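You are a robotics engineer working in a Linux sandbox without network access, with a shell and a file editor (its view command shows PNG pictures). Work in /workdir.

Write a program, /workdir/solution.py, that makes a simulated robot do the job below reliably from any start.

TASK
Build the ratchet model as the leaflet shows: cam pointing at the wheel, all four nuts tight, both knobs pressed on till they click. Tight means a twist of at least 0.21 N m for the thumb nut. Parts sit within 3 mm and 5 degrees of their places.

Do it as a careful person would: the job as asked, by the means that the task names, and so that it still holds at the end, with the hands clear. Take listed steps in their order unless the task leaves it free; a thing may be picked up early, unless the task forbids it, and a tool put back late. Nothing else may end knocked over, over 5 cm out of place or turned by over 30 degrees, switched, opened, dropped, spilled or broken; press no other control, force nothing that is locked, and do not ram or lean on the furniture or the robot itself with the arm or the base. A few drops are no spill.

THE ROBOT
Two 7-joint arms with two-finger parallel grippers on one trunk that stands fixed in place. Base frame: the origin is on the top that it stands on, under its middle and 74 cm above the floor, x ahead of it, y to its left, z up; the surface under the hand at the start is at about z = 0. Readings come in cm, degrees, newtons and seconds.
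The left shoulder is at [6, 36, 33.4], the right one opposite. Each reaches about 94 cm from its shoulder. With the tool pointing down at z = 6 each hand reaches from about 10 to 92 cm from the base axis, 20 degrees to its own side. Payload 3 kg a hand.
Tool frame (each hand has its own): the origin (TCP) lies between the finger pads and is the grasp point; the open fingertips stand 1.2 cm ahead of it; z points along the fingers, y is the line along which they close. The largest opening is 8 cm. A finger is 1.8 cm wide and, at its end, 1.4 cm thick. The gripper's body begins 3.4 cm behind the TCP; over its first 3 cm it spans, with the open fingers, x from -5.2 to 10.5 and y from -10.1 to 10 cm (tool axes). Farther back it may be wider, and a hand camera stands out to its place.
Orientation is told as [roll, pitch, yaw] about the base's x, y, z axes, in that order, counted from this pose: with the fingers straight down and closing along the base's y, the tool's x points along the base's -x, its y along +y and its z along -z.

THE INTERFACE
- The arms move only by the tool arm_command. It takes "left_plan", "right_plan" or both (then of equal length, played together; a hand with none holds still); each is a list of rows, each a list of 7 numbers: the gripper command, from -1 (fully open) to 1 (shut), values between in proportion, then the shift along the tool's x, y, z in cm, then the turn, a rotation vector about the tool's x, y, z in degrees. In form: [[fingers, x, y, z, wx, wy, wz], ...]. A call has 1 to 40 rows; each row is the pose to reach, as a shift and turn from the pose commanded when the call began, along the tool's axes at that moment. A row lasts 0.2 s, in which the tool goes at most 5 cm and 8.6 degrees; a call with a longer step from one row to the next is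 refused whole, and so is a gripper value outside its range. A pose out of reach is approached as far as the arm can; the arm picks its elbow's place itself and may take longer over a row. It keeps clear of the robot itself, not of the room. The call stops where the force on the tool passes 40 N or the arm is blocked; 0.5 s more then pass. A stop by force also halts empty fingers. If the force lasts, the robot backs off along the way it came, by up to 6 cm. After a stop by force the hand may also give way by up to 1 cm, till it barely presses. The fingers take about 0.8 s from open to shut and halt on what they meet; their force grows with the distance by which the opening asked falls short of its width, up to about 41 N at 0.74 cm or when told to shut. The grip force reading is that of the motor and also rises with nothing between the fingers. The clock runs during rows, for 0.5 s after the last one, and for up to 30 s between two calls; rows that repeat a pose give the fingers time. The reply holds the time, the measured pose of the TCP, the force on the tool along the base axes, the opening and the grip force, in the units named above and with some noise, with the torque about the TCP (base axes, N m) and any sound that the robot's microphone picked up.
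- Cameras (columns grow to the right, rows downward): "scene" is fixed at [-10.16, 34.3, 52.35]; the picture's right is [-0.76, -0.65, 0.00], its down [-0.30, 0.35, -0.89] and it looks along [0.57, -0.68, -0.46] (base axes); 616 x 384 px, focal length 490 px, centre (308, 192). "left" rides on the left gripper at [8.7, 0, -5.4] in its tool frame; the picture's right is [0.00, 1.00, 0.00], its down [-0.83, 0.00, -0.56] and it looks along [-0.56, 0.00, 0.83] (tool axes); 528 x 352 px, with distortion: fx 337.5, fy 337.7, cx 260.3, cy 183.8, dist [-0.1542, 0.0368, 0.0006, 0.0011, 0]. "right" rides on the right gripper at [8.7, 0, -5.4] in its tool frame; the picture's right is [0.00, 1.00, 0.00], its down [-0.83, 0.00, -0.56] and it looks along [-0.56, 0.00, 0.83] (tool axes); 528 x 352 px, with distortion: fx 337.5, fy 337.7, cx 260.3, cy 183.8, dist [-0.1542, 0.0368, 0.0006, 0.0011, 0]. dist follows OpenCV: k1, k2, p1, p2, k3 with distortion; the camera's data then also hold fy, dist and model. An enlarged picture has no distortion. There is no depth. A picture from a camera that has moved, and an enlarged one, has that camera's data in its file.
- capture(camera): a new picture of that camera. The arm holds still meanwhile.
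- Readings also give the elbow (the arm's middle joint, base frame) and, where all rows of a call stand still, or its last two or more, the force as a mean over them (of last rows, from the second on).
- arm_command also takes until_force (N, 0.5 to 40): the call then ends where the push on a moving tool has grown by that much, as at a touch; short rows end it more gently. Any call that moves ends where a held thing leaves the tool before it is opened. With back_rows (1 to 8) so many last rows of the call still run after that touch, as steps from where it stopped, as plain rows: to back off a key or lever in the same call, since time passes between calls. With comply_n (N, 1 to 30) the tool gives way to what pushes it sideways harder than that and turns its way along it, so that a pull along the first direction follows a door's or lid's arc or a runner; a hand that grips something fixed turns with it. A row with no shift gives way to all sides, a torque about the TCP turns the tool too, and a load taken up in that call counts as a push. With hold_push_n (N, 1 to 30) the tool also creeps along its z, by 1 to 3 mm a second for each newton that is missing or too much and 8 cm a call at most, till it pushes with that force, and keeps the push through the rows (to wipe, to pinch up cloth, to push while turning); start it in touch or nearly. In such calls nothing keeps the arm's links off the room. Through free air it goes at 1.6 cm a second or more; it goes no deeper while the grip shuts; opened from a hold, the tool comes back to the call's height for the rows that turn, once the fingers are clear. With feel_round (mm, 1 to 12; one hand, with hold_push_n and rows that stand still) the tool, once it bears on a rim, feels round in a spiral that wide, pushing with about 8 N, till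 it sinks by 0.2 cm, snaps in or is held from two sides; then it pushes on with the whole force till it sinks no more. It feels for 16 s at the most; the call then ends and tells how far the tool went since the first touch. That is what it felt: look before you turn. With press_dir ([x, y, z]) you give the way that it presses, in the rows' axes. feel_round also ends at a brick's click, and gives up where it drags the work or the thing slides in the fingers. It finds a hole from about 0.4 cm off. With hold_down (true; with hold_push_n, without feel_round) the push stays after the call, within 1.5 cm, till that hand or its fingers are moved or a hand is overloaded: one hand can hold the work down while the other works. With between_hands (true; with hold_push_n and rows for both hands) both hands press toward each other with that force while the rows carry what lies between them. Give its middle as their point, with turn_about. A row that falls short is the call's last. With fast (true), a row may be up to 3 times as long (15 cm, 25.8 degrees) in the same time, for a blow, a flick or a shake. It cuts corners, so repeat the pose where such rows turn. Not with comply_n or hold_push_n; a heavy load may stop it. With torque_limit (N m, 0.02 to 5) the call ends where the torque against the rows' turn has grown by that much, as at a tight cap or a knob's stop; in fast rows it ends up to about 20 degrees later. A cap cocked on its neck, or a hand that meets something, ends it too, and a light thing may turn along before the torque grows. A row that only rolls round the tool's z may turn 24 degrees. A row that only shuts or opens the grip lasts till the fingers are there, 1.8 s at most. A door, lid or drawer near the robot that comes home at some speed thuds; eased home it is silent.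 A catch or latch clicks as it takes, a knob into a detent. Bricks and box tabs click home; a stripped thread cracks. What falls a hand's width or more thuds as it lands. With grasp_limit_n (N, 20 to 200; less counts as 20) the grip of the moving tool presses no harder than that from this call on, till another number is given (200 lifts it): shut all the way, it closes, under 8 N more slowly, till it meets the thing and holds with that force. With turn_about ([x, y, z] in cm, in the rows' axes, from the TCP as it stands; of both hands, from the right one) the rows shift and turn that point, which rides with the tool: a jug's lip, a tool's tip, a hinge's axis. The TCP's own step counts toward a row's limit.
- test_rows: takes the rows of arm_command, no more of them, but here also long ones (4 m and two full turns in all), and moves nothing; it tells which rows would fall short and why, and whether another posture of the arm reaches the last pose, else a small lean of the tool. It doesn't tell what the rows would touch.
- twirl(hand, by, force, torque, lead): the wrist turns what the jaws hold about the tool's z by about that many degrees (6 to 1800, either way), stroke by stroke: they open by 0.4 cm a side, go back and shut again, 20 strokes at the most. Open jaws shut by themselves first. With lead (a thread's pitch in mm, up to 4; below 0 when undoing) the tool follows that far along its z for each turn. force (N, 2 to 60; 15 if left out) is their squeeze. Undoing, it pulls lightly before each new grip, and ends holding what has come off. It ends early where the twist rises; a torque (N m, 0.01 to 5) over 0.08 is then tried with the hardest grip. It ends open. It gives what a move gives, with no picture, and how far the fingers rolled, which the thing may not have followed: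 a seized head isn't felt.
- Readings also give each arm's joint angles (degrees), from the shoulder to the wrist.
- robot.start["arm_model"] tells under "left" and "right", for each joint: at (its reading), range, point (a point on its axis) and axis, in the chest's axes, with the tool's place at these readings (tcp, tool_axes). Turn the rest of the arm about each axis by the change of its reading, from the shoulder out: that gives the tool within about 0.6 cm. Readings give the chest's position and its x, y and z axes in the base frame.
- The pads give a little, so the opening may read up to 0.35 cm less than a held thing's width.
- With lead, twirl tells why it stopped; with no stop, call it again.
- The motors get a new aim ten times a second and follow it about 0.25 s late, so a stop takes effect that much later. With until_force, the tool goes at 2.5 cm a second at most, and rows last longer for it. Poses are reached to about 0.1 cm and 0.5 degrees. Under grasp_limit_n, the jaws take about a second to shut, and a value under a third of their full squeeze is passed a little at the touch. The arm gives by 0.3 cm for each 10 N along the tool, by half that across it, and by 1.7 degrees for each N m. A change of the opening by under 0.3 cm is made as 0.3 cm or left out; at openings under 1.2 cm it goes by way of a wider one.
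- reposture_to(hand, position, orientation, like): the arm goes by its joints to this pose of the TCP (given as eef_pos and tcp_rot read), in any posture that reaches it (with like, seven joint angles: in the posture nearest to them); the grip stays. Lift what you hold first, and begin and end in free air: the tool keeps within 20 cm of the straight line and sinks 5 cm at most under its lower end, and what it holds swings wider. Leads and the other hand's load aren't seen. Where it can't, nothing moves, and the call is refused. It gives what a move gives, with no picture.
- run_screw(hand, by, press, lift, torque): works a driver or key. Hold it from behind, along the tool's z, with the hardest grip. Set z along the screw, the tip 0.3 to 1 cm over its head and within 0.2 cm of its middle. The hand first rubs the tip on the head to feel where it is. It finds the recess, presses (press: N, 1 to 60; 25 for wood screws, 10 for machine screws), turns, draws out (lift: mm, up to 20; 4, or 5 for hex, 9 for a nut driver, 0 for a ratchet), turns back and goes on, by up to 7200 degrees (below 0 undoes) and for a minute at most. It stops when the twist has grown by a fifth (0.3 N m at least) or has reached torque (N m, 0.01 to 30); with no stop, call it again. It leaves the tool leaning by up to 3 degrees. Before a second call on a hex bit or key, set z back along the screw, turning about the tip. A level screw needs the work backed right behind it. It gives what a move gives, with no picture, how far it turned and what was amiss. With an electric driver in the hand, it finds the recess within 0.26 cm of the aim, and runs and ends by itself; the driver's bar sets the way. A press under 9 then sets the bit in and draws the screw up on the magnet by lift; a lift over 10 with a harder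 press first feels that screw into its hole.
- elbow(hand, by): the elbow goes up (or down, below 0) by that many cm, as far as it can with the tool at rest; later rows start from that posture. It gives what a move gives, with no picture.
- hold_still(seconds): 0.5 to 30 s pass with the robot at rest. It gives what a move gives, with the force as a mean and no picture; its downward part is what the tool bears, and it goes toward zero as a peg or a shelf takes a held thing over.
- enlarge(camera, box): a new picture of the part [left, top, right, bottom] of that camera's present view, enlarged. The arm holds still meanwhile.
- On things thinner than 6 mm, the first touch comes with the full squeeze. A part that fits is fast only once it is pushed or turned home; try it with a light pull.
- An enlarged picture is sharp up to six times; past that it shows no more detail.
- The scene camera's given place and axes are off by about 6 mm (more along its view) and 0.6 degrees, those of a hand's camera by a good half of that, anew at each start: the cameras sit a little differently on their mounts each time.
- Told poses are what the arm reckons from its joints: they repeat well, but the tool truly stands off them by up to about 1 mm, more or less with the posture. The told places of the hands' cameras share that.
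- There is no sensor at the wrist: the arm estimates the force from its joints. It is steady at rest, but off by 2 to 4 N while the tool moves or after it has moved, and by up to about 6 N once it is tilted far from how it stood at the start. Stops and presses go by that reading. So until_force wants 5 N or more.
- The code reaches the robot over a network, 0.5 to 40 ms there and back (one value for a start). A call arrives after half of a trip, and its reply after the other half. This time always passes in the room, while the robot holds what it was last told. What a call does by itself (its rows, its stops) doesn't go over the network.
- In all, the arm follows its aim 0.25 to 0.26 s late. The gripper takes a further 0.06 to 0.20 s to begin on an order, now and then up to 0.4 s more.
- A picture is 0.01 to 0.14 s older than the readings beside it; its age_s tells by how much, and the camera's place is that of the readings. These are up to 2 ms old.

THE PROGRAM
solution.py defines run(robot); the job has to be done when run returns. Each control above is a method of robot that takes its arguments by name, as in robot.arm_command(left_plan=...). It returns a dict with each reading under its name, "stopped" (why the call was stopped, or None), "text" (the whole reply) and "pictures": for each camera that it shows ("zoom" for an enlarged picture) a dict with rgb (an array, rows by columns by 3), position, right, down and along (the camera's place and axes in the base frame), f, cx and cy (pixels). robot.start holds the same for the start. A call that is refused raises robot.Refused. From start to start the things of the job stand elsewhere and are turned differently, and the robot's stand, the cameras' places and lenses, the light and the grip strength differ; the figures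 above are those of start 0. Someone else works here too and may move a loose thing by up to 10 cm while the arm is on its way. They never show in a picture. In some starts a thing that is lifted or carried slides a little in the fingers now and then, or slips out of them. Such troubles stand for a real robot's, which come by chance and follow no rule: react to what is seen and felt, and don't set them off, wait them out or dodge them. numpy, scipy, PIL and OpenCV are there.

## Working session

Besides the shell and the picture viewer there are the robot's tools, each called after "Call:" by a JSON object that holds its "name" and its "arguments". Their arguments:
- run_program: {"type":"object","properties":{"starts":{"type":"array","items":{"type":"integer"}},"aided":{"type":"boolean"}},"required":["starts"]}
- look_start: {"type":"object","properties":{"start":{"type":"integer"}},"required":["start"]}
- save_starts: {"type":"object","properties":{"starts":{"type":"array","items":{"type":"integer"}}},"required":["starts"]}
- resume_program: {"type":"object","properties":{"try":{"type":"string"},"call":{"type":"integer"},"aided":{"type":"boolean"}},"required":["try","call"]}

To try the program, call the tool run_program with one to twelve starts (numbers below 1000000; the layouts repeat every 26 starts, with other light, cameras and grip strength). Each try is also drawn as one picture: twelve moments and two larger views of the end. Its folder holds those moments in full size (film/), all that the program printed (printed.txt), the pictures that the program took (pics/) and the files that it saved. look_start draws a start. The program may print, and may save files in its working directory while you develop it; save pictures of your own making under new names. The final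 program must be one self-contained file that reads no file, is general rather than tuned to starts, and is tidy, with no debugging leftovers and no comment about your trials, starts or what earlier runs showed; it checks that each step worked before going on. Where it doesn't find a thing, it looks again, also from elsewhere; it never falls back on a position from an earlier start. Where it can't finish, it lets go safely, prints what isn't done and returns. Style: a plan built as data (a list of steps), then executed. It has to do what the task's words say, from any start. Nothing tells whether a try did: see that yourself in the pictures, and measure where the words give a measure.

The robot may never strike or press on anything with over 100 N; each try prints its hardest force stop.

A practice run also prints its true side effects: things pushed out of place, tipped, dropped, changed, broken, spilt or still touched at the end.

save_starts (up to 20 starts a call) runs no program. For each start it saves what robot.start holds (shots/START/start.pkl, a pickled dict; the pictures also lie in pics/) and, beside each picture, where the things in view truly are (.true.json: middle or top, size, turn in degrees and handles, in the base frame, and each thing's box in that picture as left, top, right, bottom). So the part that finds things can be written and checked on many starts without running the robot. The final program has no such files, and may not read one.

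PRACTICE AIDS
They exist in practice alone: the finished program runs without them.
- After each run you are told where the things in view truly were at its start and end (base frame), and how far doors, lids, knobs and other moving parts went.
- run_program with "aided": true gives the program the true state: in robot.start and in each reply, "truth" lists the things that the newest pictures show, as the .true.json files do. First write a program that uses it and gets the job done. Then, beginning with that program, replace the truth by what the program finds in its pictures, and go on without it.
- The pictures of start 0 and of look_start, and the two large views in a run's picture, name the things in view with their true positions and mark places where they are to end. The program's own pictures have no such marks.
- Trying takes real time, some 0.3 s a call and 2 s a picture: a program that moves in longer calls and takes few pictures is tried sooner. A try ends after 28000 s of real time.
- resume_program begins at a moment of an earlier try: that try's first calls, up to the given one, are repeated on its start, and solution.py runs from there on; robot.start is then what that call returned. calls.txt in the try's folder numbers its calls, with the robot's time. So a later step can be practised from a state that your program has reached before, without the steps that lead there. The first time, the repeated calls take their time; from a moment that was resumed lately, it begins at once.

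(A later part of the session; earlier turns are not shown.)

```bash
cd /workdir && sed -n 1,330p src/9_job.py
```

```text
# ---------------------------------------------------------------- the work

IN_HAND = (0.15, 0.15, 0.05, 0, 0, 2)
SLID_IN_HAND = (0.3, 0.08, 0.3, 0.5, 4, 1.5)
ON_SEAT = (0.05, 0.05, 0.5, 0, 0, 10)
HAUL_LIFT = 0.8    # the base slides evenly only while the corner that is drawn is eased off the table
THREAD_LEAD = 0.125 / 360    # cm for each degree
OVERTURN = 120    # how far a nut is turned past the end of its thread before it is tried
TEST_ROLL, TIGHT_TWIST = 60, 0.1    # degrees; N m that the arm still reads on average once the fingers have slid
TRIES = 8


@dataclass
class Place:
    """Where a part belongs on the base."""
    kind: Kind
    seat: np.ndarray    # its pose when it is home
    entry: float        # height of the top of what it goes onto
    rest: float = 0.0   # how high over its seat it stays until it is screwed or pressed home
    beside: tuple = ()  # the places of the parts that could swing into its way


class Builder:
    """Carries out the steps of the plan."""

    def __init__(self, robot):
        self.room = Room()
        self.scene = Scene(self.room)
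        self.arms = [Arm(robot, side, self.room) for side in ("right", "left")]
        self.arms[0].other, self.arms[1].other = self.arms[::-1]
        for arm in self.arms:
            arm.camera = Camera(arm)
        self.arm = self.arms[0]    # the one at work
        self.origin = None         # where its load was taken up
        self.target = np.eye(4)    # the pose that it last set out for
        self.strayed = set()       # the kinds of which a part has been missed at its place

    @property
    def base(self):
        return self.scene.things(BASE)[0]

    def seated(self, place):
        """The part that has been put in a place, if any."""
        return next((thing for thing in self.scene.things(place.kind)
                     if thing.seat is not None and apart(thing.seat, place.seat) < 1), None)

    # ------------------------------------------------------------ looking

    def clear_up(self):
        """Take both hands from wherever they start to their resting places, high over the table."""
        balls = np.vstack([arm.chain.balls(arm.joints) for arm in self.arms])
        radii = np.tile(BALLS[:, 3], 2) + 2
        near_walls = [(np.array([0.0, 1.0]), -52.0), (np.array([-1.0, 0.0]), -72.0)]
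        self.room.walls = [(normal, min(offset, (balls[:, :2] @ normal - radii).min())) for normal, offset in near_walls]
        for arm in self.arms[::-1]:
            if arm.tool[2, 3] < TALLEST + 6:
                arm.move(raised(arm.tool, TALLEST + 6 - arm.tool[2, 3]), until_force=15)
            arm.travel(arm.rest)
        self.room.walls = near_walls

    def survey(self):
        """Find the wall, the fixed things and the parts, and measure the right hand's camera on the base."""
        scene, camera = self.scene, self.arm.camera
        if not scene.stations:
            self.clear_up()
        self.room.things, scene.sightings = [], []
        for eye, target in (((34, -36, 52), (36, -46, 0)), ((38, -32, 56), (38, -54, 0)), ((30, -26, 50), (32, -40, 0))):
            views = scene.look_from(camera, eye, target)
            if wall := side_wall(*table_masks(views)[:2]):
                break
        else:
            raise Trouble("the table's edge was not found")
        self.room.walls[0], scene.stations = wall, [views]
        scene.scan(camera, views)
        for x, y, target_x, target_y in STATIONS:
            with suppress(Trouble):
                scene.stations.append(scene.look_from(camera, (x, wall[1] + y, 48), (target_x, wall[1] + target_y, 0)))
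                scene.scan(camera, scene.stations[-1])
        scene.chart()
        scene.search(camera, self.arm.tool[:3, 3], [BASE])
        if not scene.things(BASE):
            raise Trouble("the base was not found")
        scene.calibrate(camera)
        scene.chart()
        if scene.missing():
            scene.search(camera, self.arm.tool[:3, 3])
            scene.chart()

    def use(self, arm):
        """Make an arm the working one."""
        self.room.update([arm.load])
        arm.other.travel(arm.other.rest, tolerance=4)
        self.arm = arm
        if not arm.camera.calibrated:
            self.scene.look_from(arm.camera, (34, -8, 50), (34, -12, 0))
            self.scene.calibrate(arm.camera)

    def close_up(self, thing, margin):
        return self.arm.camera.close(carry(thing.frame, thing.kind.middle), min(thing.kind.reach + margin, 6))

    def measure_base(self, views):
        base, others, slack = self.base, self.scene.others(self.base), (0.5, 0.5, 0.08, 0.1, 0.1, 2)
        match = refine(BASE, base.frame, views, others, slack)
        if match.support < 0.8:
            match = max(match, locate(BASE, base.frame, views, others, 1.0, slack), key=lambda match: match.support)
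        if DEBUG: DEBUG('base', views, BASE, base.frame, [match])
        if match.support < 0.6:
            raise Astray(base)
        self.scene.move_base(match.frame)

    def measure_seated(self, thing, overhead=False):
        """See how a part sits on the base; returns how far it is from its seat."""
        if overhead:
            self.scene.look_over(self.arm.camera, carry(thing.frame, thing.kind.middle), height=26)
        self.measure_base([self.arm.camera.wide()])
        views = [self.close_up(thing, 1.0)] + [self.arm.camera.wide() for _ in range(thing.kind is COVER)]
        others = self.scene.others(thing)
        match = max(refine(thing.kind, thing.frame, views, others, ON_SEAT),
                    locate(thing.kind, thing.frame, views, others, 0.5, ON_SEAT), key=lambda match: match.support)
        if DEBUG: DEBUG('placed', views, thing.kind, thing.frame, [match])
        error = unscrew(inverse(thing.frame) @ match.frame)
        if match.support > 0.45 and match.shown > 0.04 and length(error[:2]) < 0.3:
            return error
        if overhead:
            raise Astray(thing, "is not in its place")
        return self.measure_seated(thing, overhead=True)

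    def check_hold(self):
        """See how the load sits in the fingers."""
        arm, thing = self.arm, self.arm.load
        views = [self.close_up(thing, 0.8)]
        match = locate(thing.kind, thing.frame, views, reach=0.3, slack=IN_HAND)
        if match.support < 0.7:
            slid = locate(thing.kind, thing.frame, views, reach=1.0, slack=SLID_IN_HAND, tool=arm.tool)
            match = slid if slid.support > match.support + 0.25 else match
        if DEBUG: DEBUG('hold', views, thing.kind, thing.frame, [match])
        if match.support > 0.5:
            arm.grip, thing.frame = inverse(arm.tool) @ match.frame, match.frame

    # ------------------------------------------------------------ taking and putting down

    def come_over(self, arm, approach):
        self.use(arm)
        self.target = approach.tool
        arm.travel(approach.hover)
        if not arm.load:
            arm.set_fingers(approach.opening)
        arm.settle()

    def first_approach(self, planner, tools, opening, lift):
        for arm in self.arms:
            for approach in planner.approaches(arm, tools, [opening], [(0, lift)]):
                return arm, approach
        raise Trouble(f"the {planner.kind.name} is out of reach")

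    def descend(self, approach, tool):
        """Go down from over a pose to it, with empty fingers; tells whether the way was free."""
        arm = self.arm
        arm.move(pose(0.75 * approach.lift) @ tool)
        for force in (8, 9):
            if not arm.move(tool, until_force=force)["stopped"] or arm.tool[2, 3] < tool[2, 3] + 0.2:
                return True
        arm.failed.append(approach.tool)
        return False

    def take(self, way):
        arm, thing, approach, kind = way.arm, way.thing, way.take, way.thing.kind
        grip, others = inverse(thing.frame) @ approach.tool, self.scene.others(thing)

        def note(match, least):
            if match.support > least:
                thing.frame = match.frame if kind.closing or thing.toppled else pose(match.frame[:3, 3], thing.frame[:3, :3])
            elif match.shown > 0.3:
                raise Astray(thing)

        self.come_over(arm, approach)
        views = [self.close_up(thing, 1.2)] + [arm.camera.wide() for _ in range(kind is COVER)]
        match = locate(kind, thing.frame, views, others)
        if match.support < 0.75 and thing.frame[2, 3] < 0.3 and not thing.toppled:
            rival = recognise(kind, views, carry(thing.frame, kind.middle), 2, others)
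            match = rival if rival and rival.support > match.support + 0.1 else match
        if DEBUG: DEBUG('hover', views, kind, thing.frame, [match])
        note(match, 0.35)
        change = unscrew(inverse(approach.tool) @ thing.frame @ grip)
        if length(change[:3]) > 1.2 or length(change[3:]) > 12:
            raise Trouble(f"the {kind.name} stands otherwise than was thought")
        if not self.descend(approach, thing.frame @ grip):
            raise Astray(thing)
        if not way.rough:
            views.append(self.close_up(thing, 0.6))
            near = locate(kind, thing.frame, views[-1:], others, 0.3)
            if DEBUG: DEBUG('grasp', views, kind, thing.frame, [near])
            if near.support < 0.12 and near.shown > 0.3:
                raise Astray(thing)
            start = near.frame if near.support > 0.4 else thing.frame
            note(refine(kind, start, views, others, (0.2, 0.2, 0.1, 0, 0, 2), (0.2, 0.1)), 0.3)
            arm.move(thing.frame @ grip)
        arm.set_fingers(0)
        if DEBUG: print('   width', arm.width, arm.settle()[arm.side + '_finger_force'])
        if arm.width < 0.7 or not (way.rough or -0.8 < arm.width - kind.width < 0.25):
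            raise Astray(thing, "is not between the fingers")
        if way.rough:
            thing.frame = pose(arm.tool[:3, 1] * ((arm.tool[:3, 3] - thing.centre) @ arm.tool[:3, 1])) @ thing.frame
        arm.load, arm.grip = thing, inverse(arm.tool) @ thing.frame
        self.origin = Approach(arm.tool, arm.joints, approach.hover, approach.lift, approach.opening, 0)
        if arm.shift(approach.lift)["stopped"]:
            raise Trouble(f"the {kind.name} caught on something")

    def set_down(self, approach):
        """Put the load on the table."""
        arm, thing = self.arm, self.arm.load
        self.come_over(arm, approach)
        arm.move(pose(0.15 * approach.lift) @ approach.tool, until_force=10)
        arm.move(raised(approach.tool, 0.6), until_force=10)
        arm.move(raised(approach.tool, -min(0.3, lowest_of_hand(approach.tool) - 0.05)), step=0.3, until_force=7)
        arm.load, thing.frame = None, upright(*thing.frame[:2, 3], 0, yaw_of(thing.frame))
        arm.set_fingers(min(arm.width + 0.8, max(approach.opening, arm.width + 0.5)))
        arm.move(pose(approach.lift) @ approach.tool)
        self.room.update()
        return thing

    def relay(self, way):
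        """Move a thing to a free spot on the table."""
        self.take(way)
        thing = self.set_down(way.put)
        if way.rough:
            self.arm.set_fingers(OPEN)
            self.scene.find_again(self.arm.camera, thing)

    def way_to_free(self, thing):
        """A way to take a loose neighbour of a thing to a distance."""
        neighbours = [other for other in self.scene.others(thing) if other.seat is None and other.kind is not BASE
                      and not other.toppled and apart(other.frame, thing.frame) < 11 + other.kind.extent]
        reserved = length(MAP[..., :2] - thing.centre[:2]) < 14
        return first(way for other in sorted(neighbours, key=lambda other: apart(other.frame, thing.frame))
                     for way in Planner(self.room, other).relays(self.arms, None, LEANS, reserved))

    def fetch(self, place):
        """Take up a part for a place, in a hold that will put it there; one that has fallen is seen to first."""
        kind, leans = place.kind, (0,) if place.kind is NUT else LEANS
        for _ in range(10):
            goal = self.base.frame @ place.seat
            if not self.scene.loose(kind):
                self.scene.find(self.arm.camera, kind, goal[:3, 3])
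            loose = sorted(self.scene.loose(kind), key=lambda thing: (not thing.toppled, apart(thing.frame, goal)))
            if not loose:
                raise Trouble(f"no {kind.name} was found")
            planners = [Planner(self.room, thing) for thing in [thing for thing in loose if thing.frame[2, 3] > 0.3] or loose]
            if loose[0].toppled:
                way = first(Planner(self.room, loose[0]).rightings(self.arms))
            elif way := first(way for planner in planners for way in planner.ways(self.arms, planner.thing.frame, [goal], leans)):
                return self.take(way)
            else:
                way = first(way for planner in planners for way in planner.relays(self.arms, goal, leans))
                if not way and not any(planners[0].stops(self.arms, goal, leans)) and self.make_room(([place.seat[:2, 3]], 26.0)):
                    continue
            way = way or self.way_to_free(loose[0])
            if not way:
                break
            self.relay(way)
        raise Trouble(f"no way was found to bring the {kind.name} to its place")

    # ------------------------------------------------------------ building

    def make_room(self, need):
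        """Draw the base away from the robot's body until some places on it can be worked on; tells whether it was moved."""
        for count in range(8):
            if not crowding(self.room, self.arms, [self.base.frame], need)[0]:
                break
            haul = first(hauls(self.room, self.arms, self.base, need))
            if not haul:
                break
            if not haul.blockers:
                self.draw_base(haul)
            for thing in haul.blockers:
                way = first(Planner(self.room, thing).relays(self.arms, None, LEANS, haul.swept))
                if not way:
                    raise Trouble(f"the {thing.kind.name} cannot be moved out of the base's way")
                self.relay(way)
        return count > 0

    def draw_base(self, haul):
        arm, base = haul.arm, self.base
        grip = inverse(base.frame) @ haul.take.tool
        self.come_over(arm, haul.take)
        self.measure_base([arm.camera.wide()])
        if not self.descend(haul.take, base.frame @ grip):
            raise Astray(base, "is in the hand's way")
        arm.set_fingers(0)
        if not 0.5 < arm.width < 1.4:
            raise Astray(base, "is not between the fingers")
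        start, pieces = arm.tool, int(length(haul.shift) / 4) + 1
        arm.shift((0, 0, HAUL_LIFT), step=0.2)
        for _ in range(pieces):
            if arm.shift(haul.shift / pieces, step=0.15)["stopped"] or arm.width < 0.5:
                arm.failed.append(haul.take.tool)
                break
            if DEBUG: print('   drawn', arm.force, arm.width, (arm.tool - start)[:3, 3].round(1))
        else:
            arm.shift((0, 0, -HAUL_LIFT), step=0.2)
        arm.set_fingers(POST_OPENING)
        place = arm.tool[:3, 3] * (1, 1, 0)
        arm.shift(haul.take.lift + (0, 0, start[2, 3] - arm.tool[2, 3]))
        distance = round(length(place[:2] - start[:2, 3]))
        spin = yaw_of(drawn_along(base.frame, haul.post, haul.shift / length(haul.shift), distance)[-1])
        guesses = [upright(*place, spin + error) @ pose(-haul.post * (1, 1, 0)) for error in (0, 10, -10, 20, -20)]
        self.scene.move_base(guesses[0])
        self.room.update()
        self.scene.find_base(self.scene.look_over(arm.camera, base.frame[:3, 3]), guesses)
        if DEBUG: print('   base turned', wrapped(yaw_of(base.frame) - spin).round(), 'more than thought')

    def bring(self, place):
        """Carry the load to just above what it goes onto; returns the seat that it is lined up with, and the approach."""
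        arm, thing = self.arm, self.arm.load
        approach = first(Planner(self.room, thing).puts(arm, inverse(arm.grip), [self.base.frame @ place.seat], self.base.centre[:2]))
        if not approach:
            raise Trouble(f"this hold does not bring the {thing.kind.name} to its place")
        seat = inverse(self.base.frame) @ approach.tool @ arm.grip
        seat = place.seat if thing.kind.closing else pose(place.seat[:3, 3], turn("z", yaw_of(seat)))

        def go_to(height, **guards):
            return arm.move(raised(self.base.frame @ seat, height - seat[2, 3]) @ inverse(arm.grip), **guards)

        self.come_over(arm, approach)
        self.check_hold()
        views = [arm.camera.wide()]
        self.measure_base(views)
        arm.failed.append(approach.tool)
```

```bash
cd /workdir && sed -n 331,600p src/9_job.py
```

```text
        go_to(CARRY_HEIGHT - 1.5)
        go_to(place.entry + 0.7, until_force=10)
        self.check_hold()
        self.measure_base(views + [arm.camera.wide()])
        go_to(place.entry + 0.3, step=0.3)
        return seat, approach

    def lower(self, place, seat):
        """Let the load down its post, feeling for the way in if it comes to stand on the rim."""
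        arm, thing = self.arm, self.arm.load
        goal = raised(self.base.frame @ seat, place.rest)
        rim = place.entry - goal[2, 3]
        for force in (7, 10, 10, 12):
            arm.move(raised(goal, -0.25) @ inverse(arm.grip), step=0.3, until_force=force)
            height = thing.frame[2, 3] - goal[2, 3]
            if DEBUG: print('   down %.2f' % height, arm.force)
            if height < 0.15:
                return
            if force == 10 and height > rim - min(0.5, rim / 2):
                arm.play(np.zeros((3, 6)), hold_push_n=8, feel_round=3, press_dir=(-arm.tool[2, :3]).tolist())
                if thing.frame[2, 3] < goal[2, 3] + height - 0.15:
                    goal = pose((*thing.frame[:2, 3], goal[2, 3]), goal[:3, :3])
        if height > rim - min(0.7, rim / 2):
            raise Trouble(f"the {thing.kind.name} does not go onto its post")

    def put(self, place):
        """Fetch a part, put it on its post, and see that it sits well; if it does not, it counts as loose again."""
        thing = self.seated(place)
        if not thing:
            for neighbour in place.beside:
                self.put(neighbour)
            self.fetch(place)
            arm, thing = self.arm, self.arm.load
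            seat, approach = self.bring(place)
            with suppress(Slipped):
                self.lower(place, seat)
            arm.load, thing.seat = None, raised(seat, place.rest)
            self.scene.move_base(self.base.frame)
            arm.set_fingers(release_opening(thing.kind))
            arm.shift(approach.lift)
            arm.set_fingers(OPEN)
        try:
            error = self.measure_seated(thing)
        except Astray as trouble:
            trouble.thing.seat = None
            self.strayed.add(trouble.thing.kind)
            raise
        if DEBUG: print('   placed', error[[0, 1, 2, 5]].round(2))
        if error[2] > 0.4 or (thing.kind.closing and abs(error[5]) > 3.5):
            thing.frame, thing.seat = thing.frame @ screw(error), None
            raise Trouble(f"the {thing.kind.name} does not sit well")

    def mean_twist(self):
        """The twist against the hand as it rolls on in small steps."""
        readings = []
        for _ in range(TEST_ROLL // 3):
            self.arm.roll(3)
            readings.append(self.arm.twist)
        if DEBUG: print('   twists %.3f' % np.mean(readings), np.round(readings, 2))
        return np.mean(readings)

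    def tighten(self, place):
        """Screw a nut down stroke by stroke, until it holds against the hardest grip and the fingers slide round it."""
        nut = self.seated(place)
        planner = Planner(self.room, nut)
        options = [(option, arm) for arm in self.arms if (option := planner.sweep(arm))]
        if not options:
            raise Trouble("there is no room to turn the nut")
        (_, approach, stroke), arm = min(options, key=lambda pair: pair[0][0] + 25 * self.arms.index(pair[1]))
        grip = inverse(nut.frame) @ approach.tool
        self.come_over(arm, approach)
        self.measure_base([arm.camera.wide()])
        if not self.descend(approach, nut.frame @ grip):
            raise Astray(self.base, "is in the hand's way")
        idle = self.mean_twist()
        arm.roll(-TEST_ROLL)
        to_go = (nut.seat[2, 3] - place.seat[2, 3]) / THREAD_LEAD
        while to_go > -1800:
            arm.move(nut.frame @ grip, step=0.3)
            start = arm.joints[6]
            arm.set_fingers(0)
            if abs(arm.width - NUT.width) > 0.4:
                raise Astray(self.base, "has no nut between the fingers")
            if to_go < -OVERTURN and self.mean_twist() - idle > TIGHT_TWIST:
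                break
            roll = min(stroke - (arm.joints[6] - start), max(to_go + OVERTURN + 20, 180 if to_go < -OVERTURN else 0))
            arm.roll(roll, 0.1 + np.clip(to_go, 0, roll) * THREAD_LEAD, torque_limit=0.8)
            to_go -= max(arm.joints[6] - start, 20)
            nut.seat = pose(place.seat[:3, 3] + (0, 0, max(to_go, 0) * THREAD_LEAD), nut.seat[:3, :3])
            self.scene.move_base(self.base.frame)
            if DEBUG: print('   stroke %.0f/%.0f togo %.0f z %.2f' % (arm.joints[6] - start, stroke, to_go, arm.tool[2, 3]), arm.force, arm.twist)
            arm.set_fingers(approach.opening)
            arm.roll(start - arm.joints[6], -0.1)
        else:
            raise Trouble("the nut does not come tight")
        arm.set_fingers(approach.opening)
        arm.shift(approach.lift + (0, 0, place.rest))
        arm.set_fingers(OPEN)
        error = self.measure_seated(nut)
        if DEBUG: print('   nut home', error[[0, 1, 2]].round(2))
        if error[2] > 0.3:
            nut.seat = raised(nut.seat, error[2])
            raise Trouble("the nut is not down on the cover")

    def press(self, place):
        """Press a knob down its shaft with shut fingers until it clicks."""
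        knob = self.seated(place)
        planner, top = Planner(self.room, knob), pose((0, 0, place.kind.height + FINGERTIP), FINGERS_DOWN)
        tools = [frame @ top for frame in turned_round(place.kind, knob.frame)]
        arm, approach = self.first_approach(planner, tools, 0, 3.0)
        grip = inverse(knob.frame) @ approach.tool
        self.come_over(arm, approach)
        self.measure_base([arm.camera.wide()])
        arm.move(raised(knob.frame @ grip, 0.5), until_force=10)
        clicked = False
        for force in (28, 33):
            reply = arm.move(raised(knob.frame @ grip, -1.8), step=0.08, until_force=force)
            clicked = "snap" in reply["text"] or "click" in reply["text"]
            if DEBUG: print('   pressed', clicked, arm.force, (arm.tool - knob.frame @ grip)[:3, 3].round(2))
            arm.move(raised(knob.frame @ grip, 0.5))
            if clicked:
                break
        arm.move(pose(approach.lift) @ knob.frame @ grip)
        if not clicked:
            raise Trouble(f"the {knob.kind.name} did not click")
        knob.seat = pose(place.seat[:3, 3], knob.seat[:3, :3])

    def aim(self, cam_place, knob_place):
        """See that the cam still points at the wheel; if not, turn it back by its knob."""
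        cam, knob = self.seated(cam_place), self.seated(knob_place)
        for _ in range(5):
            self.room.update()
            error = self.measure_seated(cam, overhead=True)[5]
            if DEBUG: print('   cam off by %.1f' % error)
            if abs(error) < 2:
                return
            grip, planner = grip_for(knob.kind, 0, 0), Planner(self.room, knob)
            tools = [frame @ grip for frame in turned_round(knob.kind, knob.frame)]
            arm, approach = self.first_approach(planner, tools, knob.kind.width + 0.8, 4.0)
            grip = inverse(knob.frame) @ approach.tool
            self.come_over(arm, approach)
            self.measure_base([arm.camera.wide()])
            if not self.descend(approach, knob.frame @ grip):
                raise Astray(self.base, "is in the hand's way")
            arm.set_fingers(0)
            arm.roll(error)
            arm.set_fingers(approach.opening)
            arm.shift(approach.lift)
            arm.set_fingers(OPEN)
        raise Trouble("the cam does not point at the wheel")

    def withdraw(self):
        self.room.update()
        for arm in (self.arm, self.arm.other):
            arm.travel(arm.rest)

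    # ------------------------------------------------------------ when something goes wrong

    def back_off(self):
        """Let go of what is not carried, rise from the work, and put any load back where it came from."""
        arm = self.arm
        if not arm.load and arm.fingers == 1 and arm.width > 0.3:
            arm.set_fingers(arm.width + 0.7)
        with suppress(Trouble):
            lowest = arm.load.frame[2, 3] if arm.load else arm.tool[2, 3] - 2
            if lowest < CARRY_HEIGHT:
                arm.move(raised(arm.tool, CARRY_HEIGHT - lowest))
        return [self.set_down(self.origin)] if arm.load else []

    def recover(self, trouble):
        """Back off and bring what is known of the table up to date."""
        if isinstance(trouble, Refusal):
            self.arm.failed.append(self.target)
        doubted, scene = self.back_off(), self.scene
        if not self.arm.camera.calibrated:
            self.use(self.arms[0])
        if not self.arm.camera.calibrated:
            return
        thing = getattr(trouble, "thing", None)
        self.arm.set_fingers(OPEN)
        if thing and thing.kind is not BASE and thing.seat is None:
            doubted.append(thing)
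            if thing.kind.falls and (isinstance(trouble, Slipped) or thing.kind in self.strayed):
                scene.fallen.add(thing.kind)
            self.strayed.add(thing.kind)
        else:
            scene.find_base(scene.look_over(self.arm.camera, self.base.frame[:3, 3]))
        for thing in set(doubted):
            scene.find_again(self.arm.camera, thing)

    def attempt(self, step):
        """Carry out a step, with several tries; returns the last trouble if it could not be done."""
        trouble = None
        for arm in self.arms:
            arm.failed = []
        for _ in range(TRIES):
            try:
                if trouble:
                    self.recover(trouble)
                step.action(self, *step.arguments)
                return None
            except Trouble as error:
                print(f"{step.words}: {error}")
                trouble = error
        return trouble


# ---------------------------------------------------------------- the plan

@dataclass
class Step:
    words: str
    action: object
    arguments: tuple = ()


def first(items):
    return next(iter(items), None)


def putting(place, where):
    return Step(f"put the {place.kind.name} {where}", Builder.put, (place,))


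STATIONS = [(32, 42, 34, 40), (34, 70, 36, 70), (22, 55, 14, 55), (26, 18, 18, 14), (52, 15, 56, 11)]
STUD_TOP = FACE + 5.7
PAWLS = (Place(GREEN_PAWL, upright(*PAWL_PINS[0], FACE), FACE + 2.2), Place(RED_PAWL, upright(*PAWL_PINS[1], FACE), FACE + 2.2))
CAM_PLACE = Place(CAM, upright(*CAM_PIN, FACE), FACE + 2.2, beside=PAWLS)
NUTS = [Place(NUT, upright(*stud, 5.88), STUD_TOP, rest=0.74) for stud in STUDS]
KNOBS = [Place(YELLOW_KNOB, upright(*CAM_PIN, 6.1), FACE + 5.8, rest=0.18),
         Place(PURPLE_KNOB, upright(*MAIN_POST, 6.1), FACE + 6.0, rest=0.18)]
PLAN = [
    Step("find the parts", Builder.survey),
    Step("make room for the works", Builder.make_room, (ROOM_FOR_WORKS,)),
    putting(Place(BUSH, upright(*MAIN_POST, FACE), FACE + 2.8), "on the main post"),
    putting(Place(WHEEL, upright(*MAIN_POST, FACE + 1.0), FACE + 2.8), "on the bush"),
    *(putting(place, "on its pin") for place in PAWLS),
    putting(CAM_PLACE, "between the pawls, pointing at the wheel"),
    putting(Place(BLOCK, upright(1.8, 5.2, FACE), FACE + 1.6, beside=PAWLS[:1]), "beside the green pawl"),
    putting(Place(BLOCK, upright(1.8, -5.2, FACE, 180), FACE + 1.6, beside=PAWLS[1:]), "beside the red pawl"),
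    Step("make room for the spacers", Builder.make_room, (ROOM_FOR_SPACERS,)),
    *(putting(Place(SPACER, upright(*stud, FACE), STUD_TOP), f"on stud {n}") for n, stud in enumerate(STUDS, 1)),
    putting(Place(COVER, upright(0, 0, FACE + 3.8), FACE + 6.0), "on the spacers"),
    Step("make room for the nuts", Builder.make_room, (ROOM_FOR_NUTS,)),
    *(step for n, place in enumerate(NUTS, 1)
      for step in (putting(place, f"on stud {n}"), Step(f"tighten nut {n}", Builder.tighten, (place,)))),
    *(step for place in KNOBS
      for step in (putting(place, "on its shaft"), Step(f"press the {place.kind.name} on", Builder.press, (place,)))),
    Step("see that the cam points at the wheel", Builder.aim, (CAM_PLACE, KNOBS[0])),
    Step("take the hands clear", Builder.withdraw),
]


def run(robot):
    builder = Builder(robot)
    for number, step in enumerate(PLAN):
        if builder.attempt(step):
            with suppress(Trouble):
                builder.back_off()
                builder.withdraw()
            print("Not done: " + "; ".join(step.words for step in PLAN[number:]) + ".")
            return
    print("The ratchet model is built.")
```

```bash
cd /workdir && cat src/7_scene.py src/5_views.py
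```

```text
# ---------------------------------------------------------------- the survey of the table

MAP = grid(CORNER, CELL, CELLS, 0)
WORK_WIDTH = 90.0    # the stretch of table, from the side wall on, that is searched


def table_masks(views):
    """From one place: where bare table shows on the map, where something warmer does, and what shows at all."""
    tones, seen = flatten(views, lambda view: view.tones, MAP)
    tones = cv2.GaussianBlur(np.float32(tones), (0, 0), 1.3)
    warm, green = np.moveaxis(tones[..., 1:] - views[0].camera.tint, -1, 0)
    even = seen & (length(np.hypot(*np.gradient(tones, axis=(0, 1))) * (1, 1.5, 1.5)) < 0.04) & (warm < 0.2)
    labels, _ = ndimage.label(cv2.morphologyEx(np.uint8(even), cv2.MORPH_OPEN, np.ones((4, 4))))
    wide_and_grey = (grown(np.uint8(labels == 0), 3.5) == 0) & (np.abs(warm) < 0.05) & (np.abs(green) < 0.04)
    return np.isin(labels, labels[wide_and_grey]), seen & (warm > 0.1), seen


def bulky(mask):
    """The parts of a mask that are wider than any loose part."""
    return cv2.morphologyEx(np.uint8(mask), cv2.MORPH_OPEN, np.ones((int(10 / CELL) + 1,) * 2))


def side_wall(bare, warm):
    """The straight line at which the table gives way to the wall on the robot's right."""
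    along, best = np.arange(0, 70, 1.0), (0, None)
    for yaw in np.arange(-8, 8.1, 0.5):
        normal, run = turn("z", yaw)[:2, 1], turn("z", yaw)[:2, 0]
        offsets = np.arange(-96, -44, CELL)
        line = offsets[:, None, None] * normal + along[:, None] * run

        def band(mask, distances):
            return np.mean([at_cells(mask, line + distance * normal) for distance in distances], 0)
        scores = (band(bare, (1.5, 2.5, 3.5)) * band(warm, (-0.25, -1, -3)) * (1 - band(warm, (0.25, 0.75)))).sum(1)
        best = max(best, (scores.max(), (normal, offsets[scores.argmax()] + 0.3)), key=lambda pair: pair[0])
    return best[1] if best[0] > 12 else None


class Scene:
    """What is known about the table, and the looking that keeps it up to date."""

    def __init__(self, room):
        self.room, self.stations, self.sightings = room, [], []
        self.fallen = set()    # the kinds of which a part has fallen: they cannot be taken to stand upright

    def things(self, kind):
        return [thing for thing in self.room.things if thing.kind is kind]

    def loose(self, kind):
        return [thing for thing in self.things(kind) if thing.seat is None]

    def others(self, thing):
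        return [other for other in self.room.things if other is not thing]

    def look_from(self, camera, eye, target):
        camera.aim(eye, target)
        views = camera.quarters()
        if camera.tint is None:
            tones, seen = flatten(views, lambda view: view.tones, grid((14, -46), 0.5, (70, 90), 0))
            colours = tones[seen][:, 1:]
            camera.tint = np.median(colours, 0)
            for reach in (0.1, 0.05, 0.03):
                camera.tint = np.median(colours[length(colours - camera.tint) < reach], 0)
        return views

    def look_over(self, camera, point, height=40):
        """Pictures of a point and what is round it, from as nearly overhead as the arm allows."""
        towards = np.array([34.0, -20.0]) - point[:2]
        for aside, rise in ((0, 0), (6, 2), (13, 4), (22, 8)):
            try:
                eye = point[:2] + aside * towards / max(length(towards), 1)
                return self.look_from(camera, (*eye, height + rise), (*point[:2], 0))
            except Trouble:
                continue
        raise Trouble("no place to look from")

    def chart(self):
        """Draw the walls and the fixed things into the room from all survey pictures."""
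        bare, warm, seen = (np.any(masks, 0) for masks in zip(*map(table_masks, self.stations)))
        wall = side_wall(bare, warm & ~bare) or self.room.walls[0]
        normal, offset = wall
        ahead = np.array([normal[1], -normal[0]])
        beside, before = MAP[..., :2] @ normal - offset, MAP[..., :2] @ ahead
        depth = max(np.percentile(before[bare & (beside > 1) & (beside < 20)], 99.5), 68)
        self.room.walls = [wall, (-ahead, -depth)]
        free = bare | self.footprints() | (beside < 2) | (before < 14) | (~seen & (before < 40) & (beside < 70))
        fixed = ~free & (grown(bulky(~free), 1.5) > 0)
        fixed = cv2.morphologyEx(np.uint8(fixed & (before < depth)), cv2.MORPH_OPEN, np.ones((15, 15)))
        fronts = np.where(fixed, before, np.inf).min(0)
        edge = np.percentile(np.r_[fronts[(fronts > 45) & (fronts < 60)], 60], 25)
        leaflet = np.abs(ndimage.median_filter(fronts, int(8 / CELL)) - edge) < 1.5    # it stands at the back and leans away
        nearer = np.maximum.accumulate(fixed * (fronts <= 45), axis=0)
        inside = ndimage.distance_transform_edt(nearer) * CELL
        heights = np.maximum(nearer * (3 + 5 * inside), leaflet * (before > edge) * (1 + 2.2 * (before - edge)))
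        self.room.fixtures = np.float32(np.minimum(heights, TALLEST))
        self.room.update()

    def footprints(self):
        mask = np.zeros(CELLS, np.uint8)
        for thing in self.room.things:
            for prism in thing.kind.prisms:
                mask |= outline_mask(thing, prism)[0]
        return grown(mask, 1.5) > 0

    def explained(self, view, point):
        """Whether a point lies, in a view, on a thing that is already known."""
        pixel, margin = view.project(point), 0.5 * view.focal / length(point - view.frame[:3, 3])
        return any(cv2.pointPolygonTest(cv2.convexHull(np.float32(view.project(carry(thing.frame, prism.corners())))),
                                        tuple(map(float, pixel)), True) > -margin
                   for thing in self.room.things for prism in thing.kind.prisms)

    def identify(self, camera, views, kind, frame):
        """Enlarge a likely place and tell which part of that colour stands there."""
        middle = carry(frame, kind.middle)
        views = [camera.close(middle, 7 if kind in (BASE, COVER) else kind.reach + 2.5)] + views * (kind in (BASE, COVER))
        matches = [recognise(rival, views, middle, 2 + length(rival.middle[:2]), self.room.things)
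                   for rival in KINDS if rival.colour == kind.colour]
        best = max(filter(None, matches), key=lambda match: match.score, default=None)
        if DEBUG: DEBUG('identify', views, kind, frame, matches)
        return best if best and best.support > 0.55 and best.shown > 0.55 else None

    def in_area(self, point):
        normal, offset = self.room.walls[0]
        return -6 < point[0] < 72 and -1.5 < point[:2] @ normal - offset < WORK_WIDTH

    def candidates(self, views, blocked, kind):
        fixed = 1 - grown(1 - bulky(blocked & ~self.footprints()), 1.5)
        for _, frame in likely_places(kind, views, views[0].aimed_at(), views[0].frame[2, 3], close=False):
            middle = carry(frame, kind.middle)
            if self.in_area(middle) and (kind is BASE or not at_cells(fixed, middle)) and not self.explained(views[0], middle):
                yield frame

    def scan(self, camera, views):
        """Add the parts that the views show and that are not known yet."""
        bare, _, seen = table_masks(views)
        for kind in (kind for kind in KINDS if not self.sure_of(kind) and kind not in self.fallen):
            for frame in itertools.islice(self.candidates(views, seen & ~bare, kind), kind.count + 2):
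                if self.sure_of(kind):
                    break
                match = self.identify(camera, views, kind, frame)
                if match and match.kind not in self.fallen and not self.explained(views[0], carry(match.frame, match.kind.middle)):
                    thing = Thing(match.kind, match.frame, match.support)
                    self.sightings.append((thing, views[0], views[0].project(carry(thing.frame, thing.kind.middle))))
                    self.room.things.append(thing)
                    for doubtful in sorted(self.things(match.kind), key=lambda thing: -thing.support)[match.kind.count:]:
                        self.room.things.remove(doubtful)

    def sure_of(self, kind):
        return sum(thing.support > 0.7 for thing in self.things(kind)) >= kind.count

    def calibrate(self, camera):
        """Measure the camera's mounting, from pictures of the base while only the wrist turns."""
        arm, base, views = camera.arm, self.things(BASE)[0], []
        sweep = np.linspace(-145, 145, 6)
        for lean, height in itertools.product((0, 15, 30, 45), (17, 21)):
            tools = [upright(*base.frame[:2, 3], 0, yaw) @ pose(axes=turn("y", lean)) @ pose((0, 0, height), FINGERS_DOWN)
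                     for yaw in range(0, 360, 30)]
            joints = np.vstack([arm.chain.postures(tool) for tool in tools])[::5, None].repeat(len(sweep), 1)
            joints[..., 6] = sweep
            gaps = arm.gap(joints).min(1) if len(joints) else np.zeros(0)
            if (gaps > 2).any():
                break
        else:
            raise Trouble("no room to look at the base")
        for posture in joints[np.argmin(arm.awkwardness(joints[:, 0], gaps) + 1000 * (gaps <= 2))]:
            if views:
                arm.spin(posture[6] - arm.joints[6])
            else:
                arm.travel(posture)
            arm.settle()
            views.append(camera.wide())
        standing = upright(*base.frame[:2, 3], 0, yaw_of(base.frame))
        for start in (standing, best_shift(BASE, standing, views, self.others(base), 2.0)):
            match = refine(BASE, start, views, self.others(base), (1, 1, 0, 0.15, 0.15, 5),
                           (1.2, 0.7, 0.4, 0.2, 0.1), mount_slack=(0.4, 0.4, 0.7, 0.4, 0.4, 0.4))
            if DEBUG: DEBUG('calibrate', views, BASE, base.frame, [match])
            if match.support > 0.75:
                break
            camera.mount = np.zeros(6)
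        else:
            raise Astray(base)
        for thing, view, pixel in self.sightings:
            shift = view.on_level(pixel, thing.kind.level) - carry(thing.frame, thing.kind.middle)
            thing.frame = pose(shift) @ thing.frame
        self.move_base(match.frame)
        camera.calibrated, self.sightings = True, []

    def move_base(self, frame):
        """Note a new pose for the base and for all that is built on it."""
        base = self.things(BASE)[0]
        base.frame = levelled(frame)
        for thing in self.room.things:
            if thing.seat is not None:
                thing.frame = base.frame @ thing.seat

    def find_base(self, views, guesses=()):
        """Find the base anew, at one of some guessed poses or by its colour."""
        base = self.things(BASE)[0]
        loose = [thing for thing in self.others(base) if thing.seat is None]
        by_colour = [frame @ upright(0, 0, 0, 180 * (frame[0, :2] @ base.frame[0, :2] < 0))
                     for _, frame in likely_places(BASE, views, base.frame[:3, 3], 14)[:2]]
        match = max((locate(BASE, frame, views, loose, 1.5) for frame in (*guesses, *by_colour, base.frame)),
                    key=lambda match: match.support * (match.shown > 0.25))
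        if DEBUG: DEBUG('findbase', views, BASE, base.frame, [match])
        if match.support < 0.65:
            raise Astray(base)
        self.move_base(match.frame)

    def review(self, camera, point):
        """Look again round a point: forget the loose things that are gone from there, and add what is new."""
        views = self.look_over(camera, point)
        for thing in [thing for thing in self.room.things if thing.seat is None and thing.kind is not BASE]:
            if length(thing.frame[:2, 3] - point[:2]) < 9:
                close = [camera.close(carry(thing.frame, thing.kind.middle), min(thing.kind.reach + 2, 7))]
                match = locate(thing.kind, thing.frame, close, self.others(thing))
                if match.support > 0.55:
                    thing.frame = match.frame
                elif match.shown > 0.7:
                    self.room.things.remove(thing)
        self.scan(camera, views)
        self.room.update()

    def lookouts(self, first):
        """Points from over which the whole table is seen, the nearest to a given one first."""
        normal, offset = self.room.walls[0]
        points = [np.array([x, (offset + beside - x * normal[0]) / normal[1]])
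                  for x in (16, 34, 52) for beside in np.arange(8, WORK_WIDTH, 17)]
        return sorted(points, key=lambda point: length(point - first[:2]))

    def search(self, camera, first, kinds=KINDS):
        """Look all over the table until no part of these kinds is missing."""
        for point in self.lookouts(first):
            if not set(self.missing()) & set(kinds):
                break
            with suppress(Trouble):
                self.scan(camera, self.look_over(camera, point))
                self.room.update()

    def hunt(self, camera, kind, first):
        """Look for a missing part that may lie anyhow: round a point, on the base, then all over the table."""
        leads, tried = [], []
        for point in [first, self.things(BASE)[0].centre] + self.lookouts(first):
            if kind not in self.missing():
                break
            with suppress(Trouble):
                view = stitched(self.look_over(camera, point, height=36))
                leads += [(match.score, view.frame[:3, 3], view.on_level(view.project(carry(match.frame, kind.centre)), 2))
                          for match in glimpses(kind, view, self.room.things) if match.score > 0.6]
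            leads = [lead for lead in leads if self.in_area(lead[2]) and at_cells(self.room.fixtures, lead[2]) < 6]
            for _ in range(3):
                leads = [lead for lead in leads if all(length(lead[2] - place) > 1.5 for place in tried)]
                if leads and kind in self.missing():
                    _, eye, place = max(leads, key=lambda lead: lead[0])
                    tried.append(place)
                    self.inspect(camera, kind, eye, place)

    def inspect(self, camera, kind, eye, point):
        """Look from several sides at a point that was seen from a place; note the part if it lies there."""
        views, radius = [], length(kind.corners - kind.centre).max() + 3
        bearing = np.degrees(np.arctan2(eye[1] - point[1], eye[0] - point[0]))
        for offset, heading in itertools.product(((10, 0, 24), (16, 0, 36)), (0, 120, 240, 60, 180, 300)):
            if len(views) < 3:
                with suppress(Trouble):
                    camera.aim(point + turn("z", bearing + heading) @ offset, point)
                    views.append(camera.close(point, radius))
        if len(views) < 2:
            return
        match = examine(kind, views, eye, point, self.room.things)
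        if DEBUG: DEBUG('inspect', views, kind, pose(point), [match])
        thing = Thing(kind, match.frame, 1.0)
        taken = any(other.clearance(thing.centre) < 0.1 for other in self.room.things if other.kind is not BASE)
        if match.support > 0.55 and match.shown > 0.4 and carry(thing.frame, kind.corners)[:, 2].min() > -0.5 and not taken:
            if not thing.toppled:
                height = thing.frame[2, 3]
                thing.frame = upright(*thing.frame[:2, 3], height * (height > 0.25), yaw_of(thing.frame))
            self.room.things.append(thing)
            self.room.update()

    def find(self, camera, kind, point):
        """Look for a missing part from a point outwards."""
        if kind not in self.fallen:
            self.review(camera, point)
        self.hunt(camera, kind, point)

    def find_again(self, camera, thing):
        self.room.things = self.others(thing)
        self.find(camera, thing.kind, thing.centre)

    def missing(self):
        return [kind for kind in KINDS if len(self.things(kind)) < kind.count]


# ---------------------------------------------------------------- the hand cameras

LENS = pose((8.66, 0, -5.35), np.array([[0, 1, 0], [-0.8268, 0, -0.5625], [-0.5625, 0, 0.8268]]).T)

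TINTS = {    # hue (degrees) and saturation of the parts' colours, with the table taken as grey
    "cream": (-15, 55, 0.075, 0.26), "bronze": (-3, 38, 0.24, 0.85), "yellow": (10, 48, 0.85, 9),
    "green": (60, 140, 0.2, 9), "red": (-42, -8, 0.55, 9), "purple": (-105, -46, 0.22, 9)}


class View:
    """An undistorted picture and the place it was taken from."""

    def __init__(self, picture, camera):
        arm = camera.arm
        self.camera, self.tool, self.opening = camera, arm.tool, arm.width
        self.joints, self.other_joints = arm.joints, arm.other.joints
        self.rgb = np.asarray(picture["rgb"])
        self.size = np.array(self.rgb.shape[1::-1])
        self.focal, self.middle = picture["f"], np.array([picture["cx"], picture["cy"]]) - 0.5

    @property
    def frame(self):
        return self.tool @ LENS @ screw(self.camera.mount)

    def project(self, points, frame=None):
        local = carry(inverse(self.frame if frame is None else frame), points)
        return local[..., :2] / np.maximum(local[..., 2:], 0.1) * self.focal + self.middle

    def on_level(self, pixels, height):
        frame, pixels = self.frame, np.asarray(pixels, float)
        rays = np.concatenate([(pixels - self.middle) / self.focal, np.ones_like(pixels[..., :1])], -1) @ frame[:3, :3].T
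        return frame[:3, 3] + rays * (height - frame[2, 3]) / rays[..., 2:]

    def aimed_at(self):
        """Where the camera's axis meets the table."""
        return self.on_level(self.middle, 0)

    def holds(self, pixels, border=0):
        return ((pixels >= border) & (pixels <= self.size - 1 - border)).all(-1)

    @cached_property
    def smooth(self):
        return cv2.GaussianBlur(self.rgb.astype(np.float32), (0, 0), 1.0)

    @cached_property
    def tones(self):
        """Brightness and two colour differences, all as logarithms."""
        return np.log(self.smooth + 4) @ np.float32([[0.333, 0.707, -0.408], [0.333, 0, 0.816], [0.333, -0.707, -0.408]])

    def evidence(self, colour):
        """How much each pixel speaks for a part of that colour."""
        if colour in ("steel", "black"):
            return self.tones[..., 0] * (1 if colour == "steel" else -1)
        warm, green = np.moveaxis(self.tones[..., 1:] - self.camera.tint, -1, 0)
        hue, saturation = np.degrees(np.arctan2(green, warm)), np.hypot(warm, green)
        first, last, least, most = TINTS[colour]
        return np.float32((hue > first) & (hue < last) & (saturation > least) & (saturation < most))

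    def coloured(self, colour):
        """1 where a pixel can belong to a part of that colour, however the part lies."""
        dark = self.tones[..., 0] < np.median(self.tones[..., 0]) - 0.5
        dull = length(self.tones[..., 1:] - self.camera.tint) < 0.28
        return np.float32({"black": dark & dull, "steel": ~dark & dull}[colour]) if colour not in TINTS else self.evidence(colour)

    @cached_property
    def unblocked(self):
        """1 where the robot itself is not in the picture."""
        mask, frame, arm = np.ones(self.size[::-1], np.float32), self.frame, self.camera.arm
        for prism in hand_prisms(self.opening)[:6]:
            fill(mask, self.project(carry(self.tool, prism.corners() * (1.1, 1, 1))), 0)
        centres = np.vstack([MAST[:, :3], arm.other.chain.balls(self.other_joints),
                             arm.chain.balls(self.joints)[BALL_LINK < 5]])
        radii = np.r_[MAST[:, 3], BALLS[:, 3], BALLS[BALL_LINK < 5, 3]]
        rim = disc(1, 0, 0).corners([0])
        for centre, radius in zip(centres, radii):
            if carry(inverse(frame), centre)[2] > radius:
                facing = Rotation.align_vectors([centre - frame[:3, 3]], [(0, 0, 1)])[0].as_matrix()
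                fill(mask, self.project(carry(pose(centre, facing), rim * radius)), 0)
        return mask


def stitched(views):
    """One view made of several that have just been taken from one place."""
    focal = views[0].focal
    low = np.min([-view.middle / view.focal for view in views], 0)
    high = np.max([(view.size - 1 - view.middle) / view.focal for view in views], 0)
    middle, size = -low * focal, np.int32((high - low) * focal)
    rgb = np.tile(np.uint8(np.median(views[0].rgb, (0, 1))), (*size[::-1], 1))
    for view in views:
        scale = focal / view.focal
        shift = np.c_[scale * np.eye(2), middle - scale * view.middle]
        rgb = cv2.warpAffine(view.rgb, shift, size.tolist(), rgb, borderMode=cv2.BORDER_TRANSPARENT)
    return View({"rgb": rgb, "f": focal, "cx": middle[0] + 0.5, "cy": middle[1] + 0.5}, views[0].camera)


def flatten(views, image_of, points):
    """What the views show at a grid of points: the values, and where there are any."""
    total, count = 0, 0
    for view in views:
        across, down = np.float32(np.moveaxis(view.project(points), -1, 0))
        seen = cv2.remap(view.unblocked, across, down, cv2.INTER_NEAREST)
        values = cv2.remap(image_of(view), across, down, cv2.INTER_LINEAR, borderMode=cv2.BORDER_REPLICATE)
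        total, count = total + (values.T * seen.T).T, count + seen
    return (total.T / np.maximum(count, 1).T).T, count > 0


def grid(corner, cell, cells, level):
    x, y = np.meshgrid(*(start + cell * np.arange(count) for start, count in zip(corner, cells)), indexing="ij")
    return np.stack([x, y, np.full_like(x, level)], -1)


class Camera:
    """The camera on one hand, with the error of its mounting as far as it has been measured."""

    def __init__(self, arm):
        self.arm, self.mount, self.calibrated, self.tint = arm, np.zeros(6), False, None
        self.data = arm.robot.start["pictures"][arm.side]
        self.size = np.array(self.data["rgb"].shape[1::-1])

    def cut(self, box):
        reply = self.arm.robot.enlarge(camera=self.arm.side, box=[int(edge) for edge in box])
        return View(reply["pictures"]["zoom"], self)

    def wide(self):
        return self.cut([0, 0, *self.size])

    def quarters(self):
        half = self.size * 0.52
        return [self.cut(np.r_[corner, corner + half]) for corner in itertools.product(*zip((0, 0), self.size - half))]

    def close(self, point, radius):
        """An enlargement that shows a ball of that radius round a point."""
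        local = carry(inverse(self.arm.tool @ LENS @ screw(self.mount)), point)
        ray, depth = local[:2] / max(local[2], 1), max(local[2], 1)
        k1, k2 = self.data.get("dist", [0, 0])[:2]
        spread = min(ray @ ray, 1)
        middle = (self.data["cx"], self.data["cy"]) + self.data["f"] * ray * (1 + k1 * spread + k2 * spread ** 2)
        half = self.size * np.clip(self.data["f"] * radius / depth / self.size[1], 1 / 12, 1 / 2)
        middle = np.clip(middle, half, self.size - half)
        return self.cut(np.r_[middle - half, middle + half])

    def aim(self, eye, target):
        """Take the camera to a place from which it looks at a point."""
        along = np.subtract(target, eye) / length(np.subtract(target, eye))
        level = Rotation.align_vectors([along], [(0, 0, -1)])[0].as_matrix() @ FINGERS_DOWN
        self.arm.go([pose(eye, level @ turn("z", roll)) @ inverse(LENS) for roll in range(0, 360, 15)])
```

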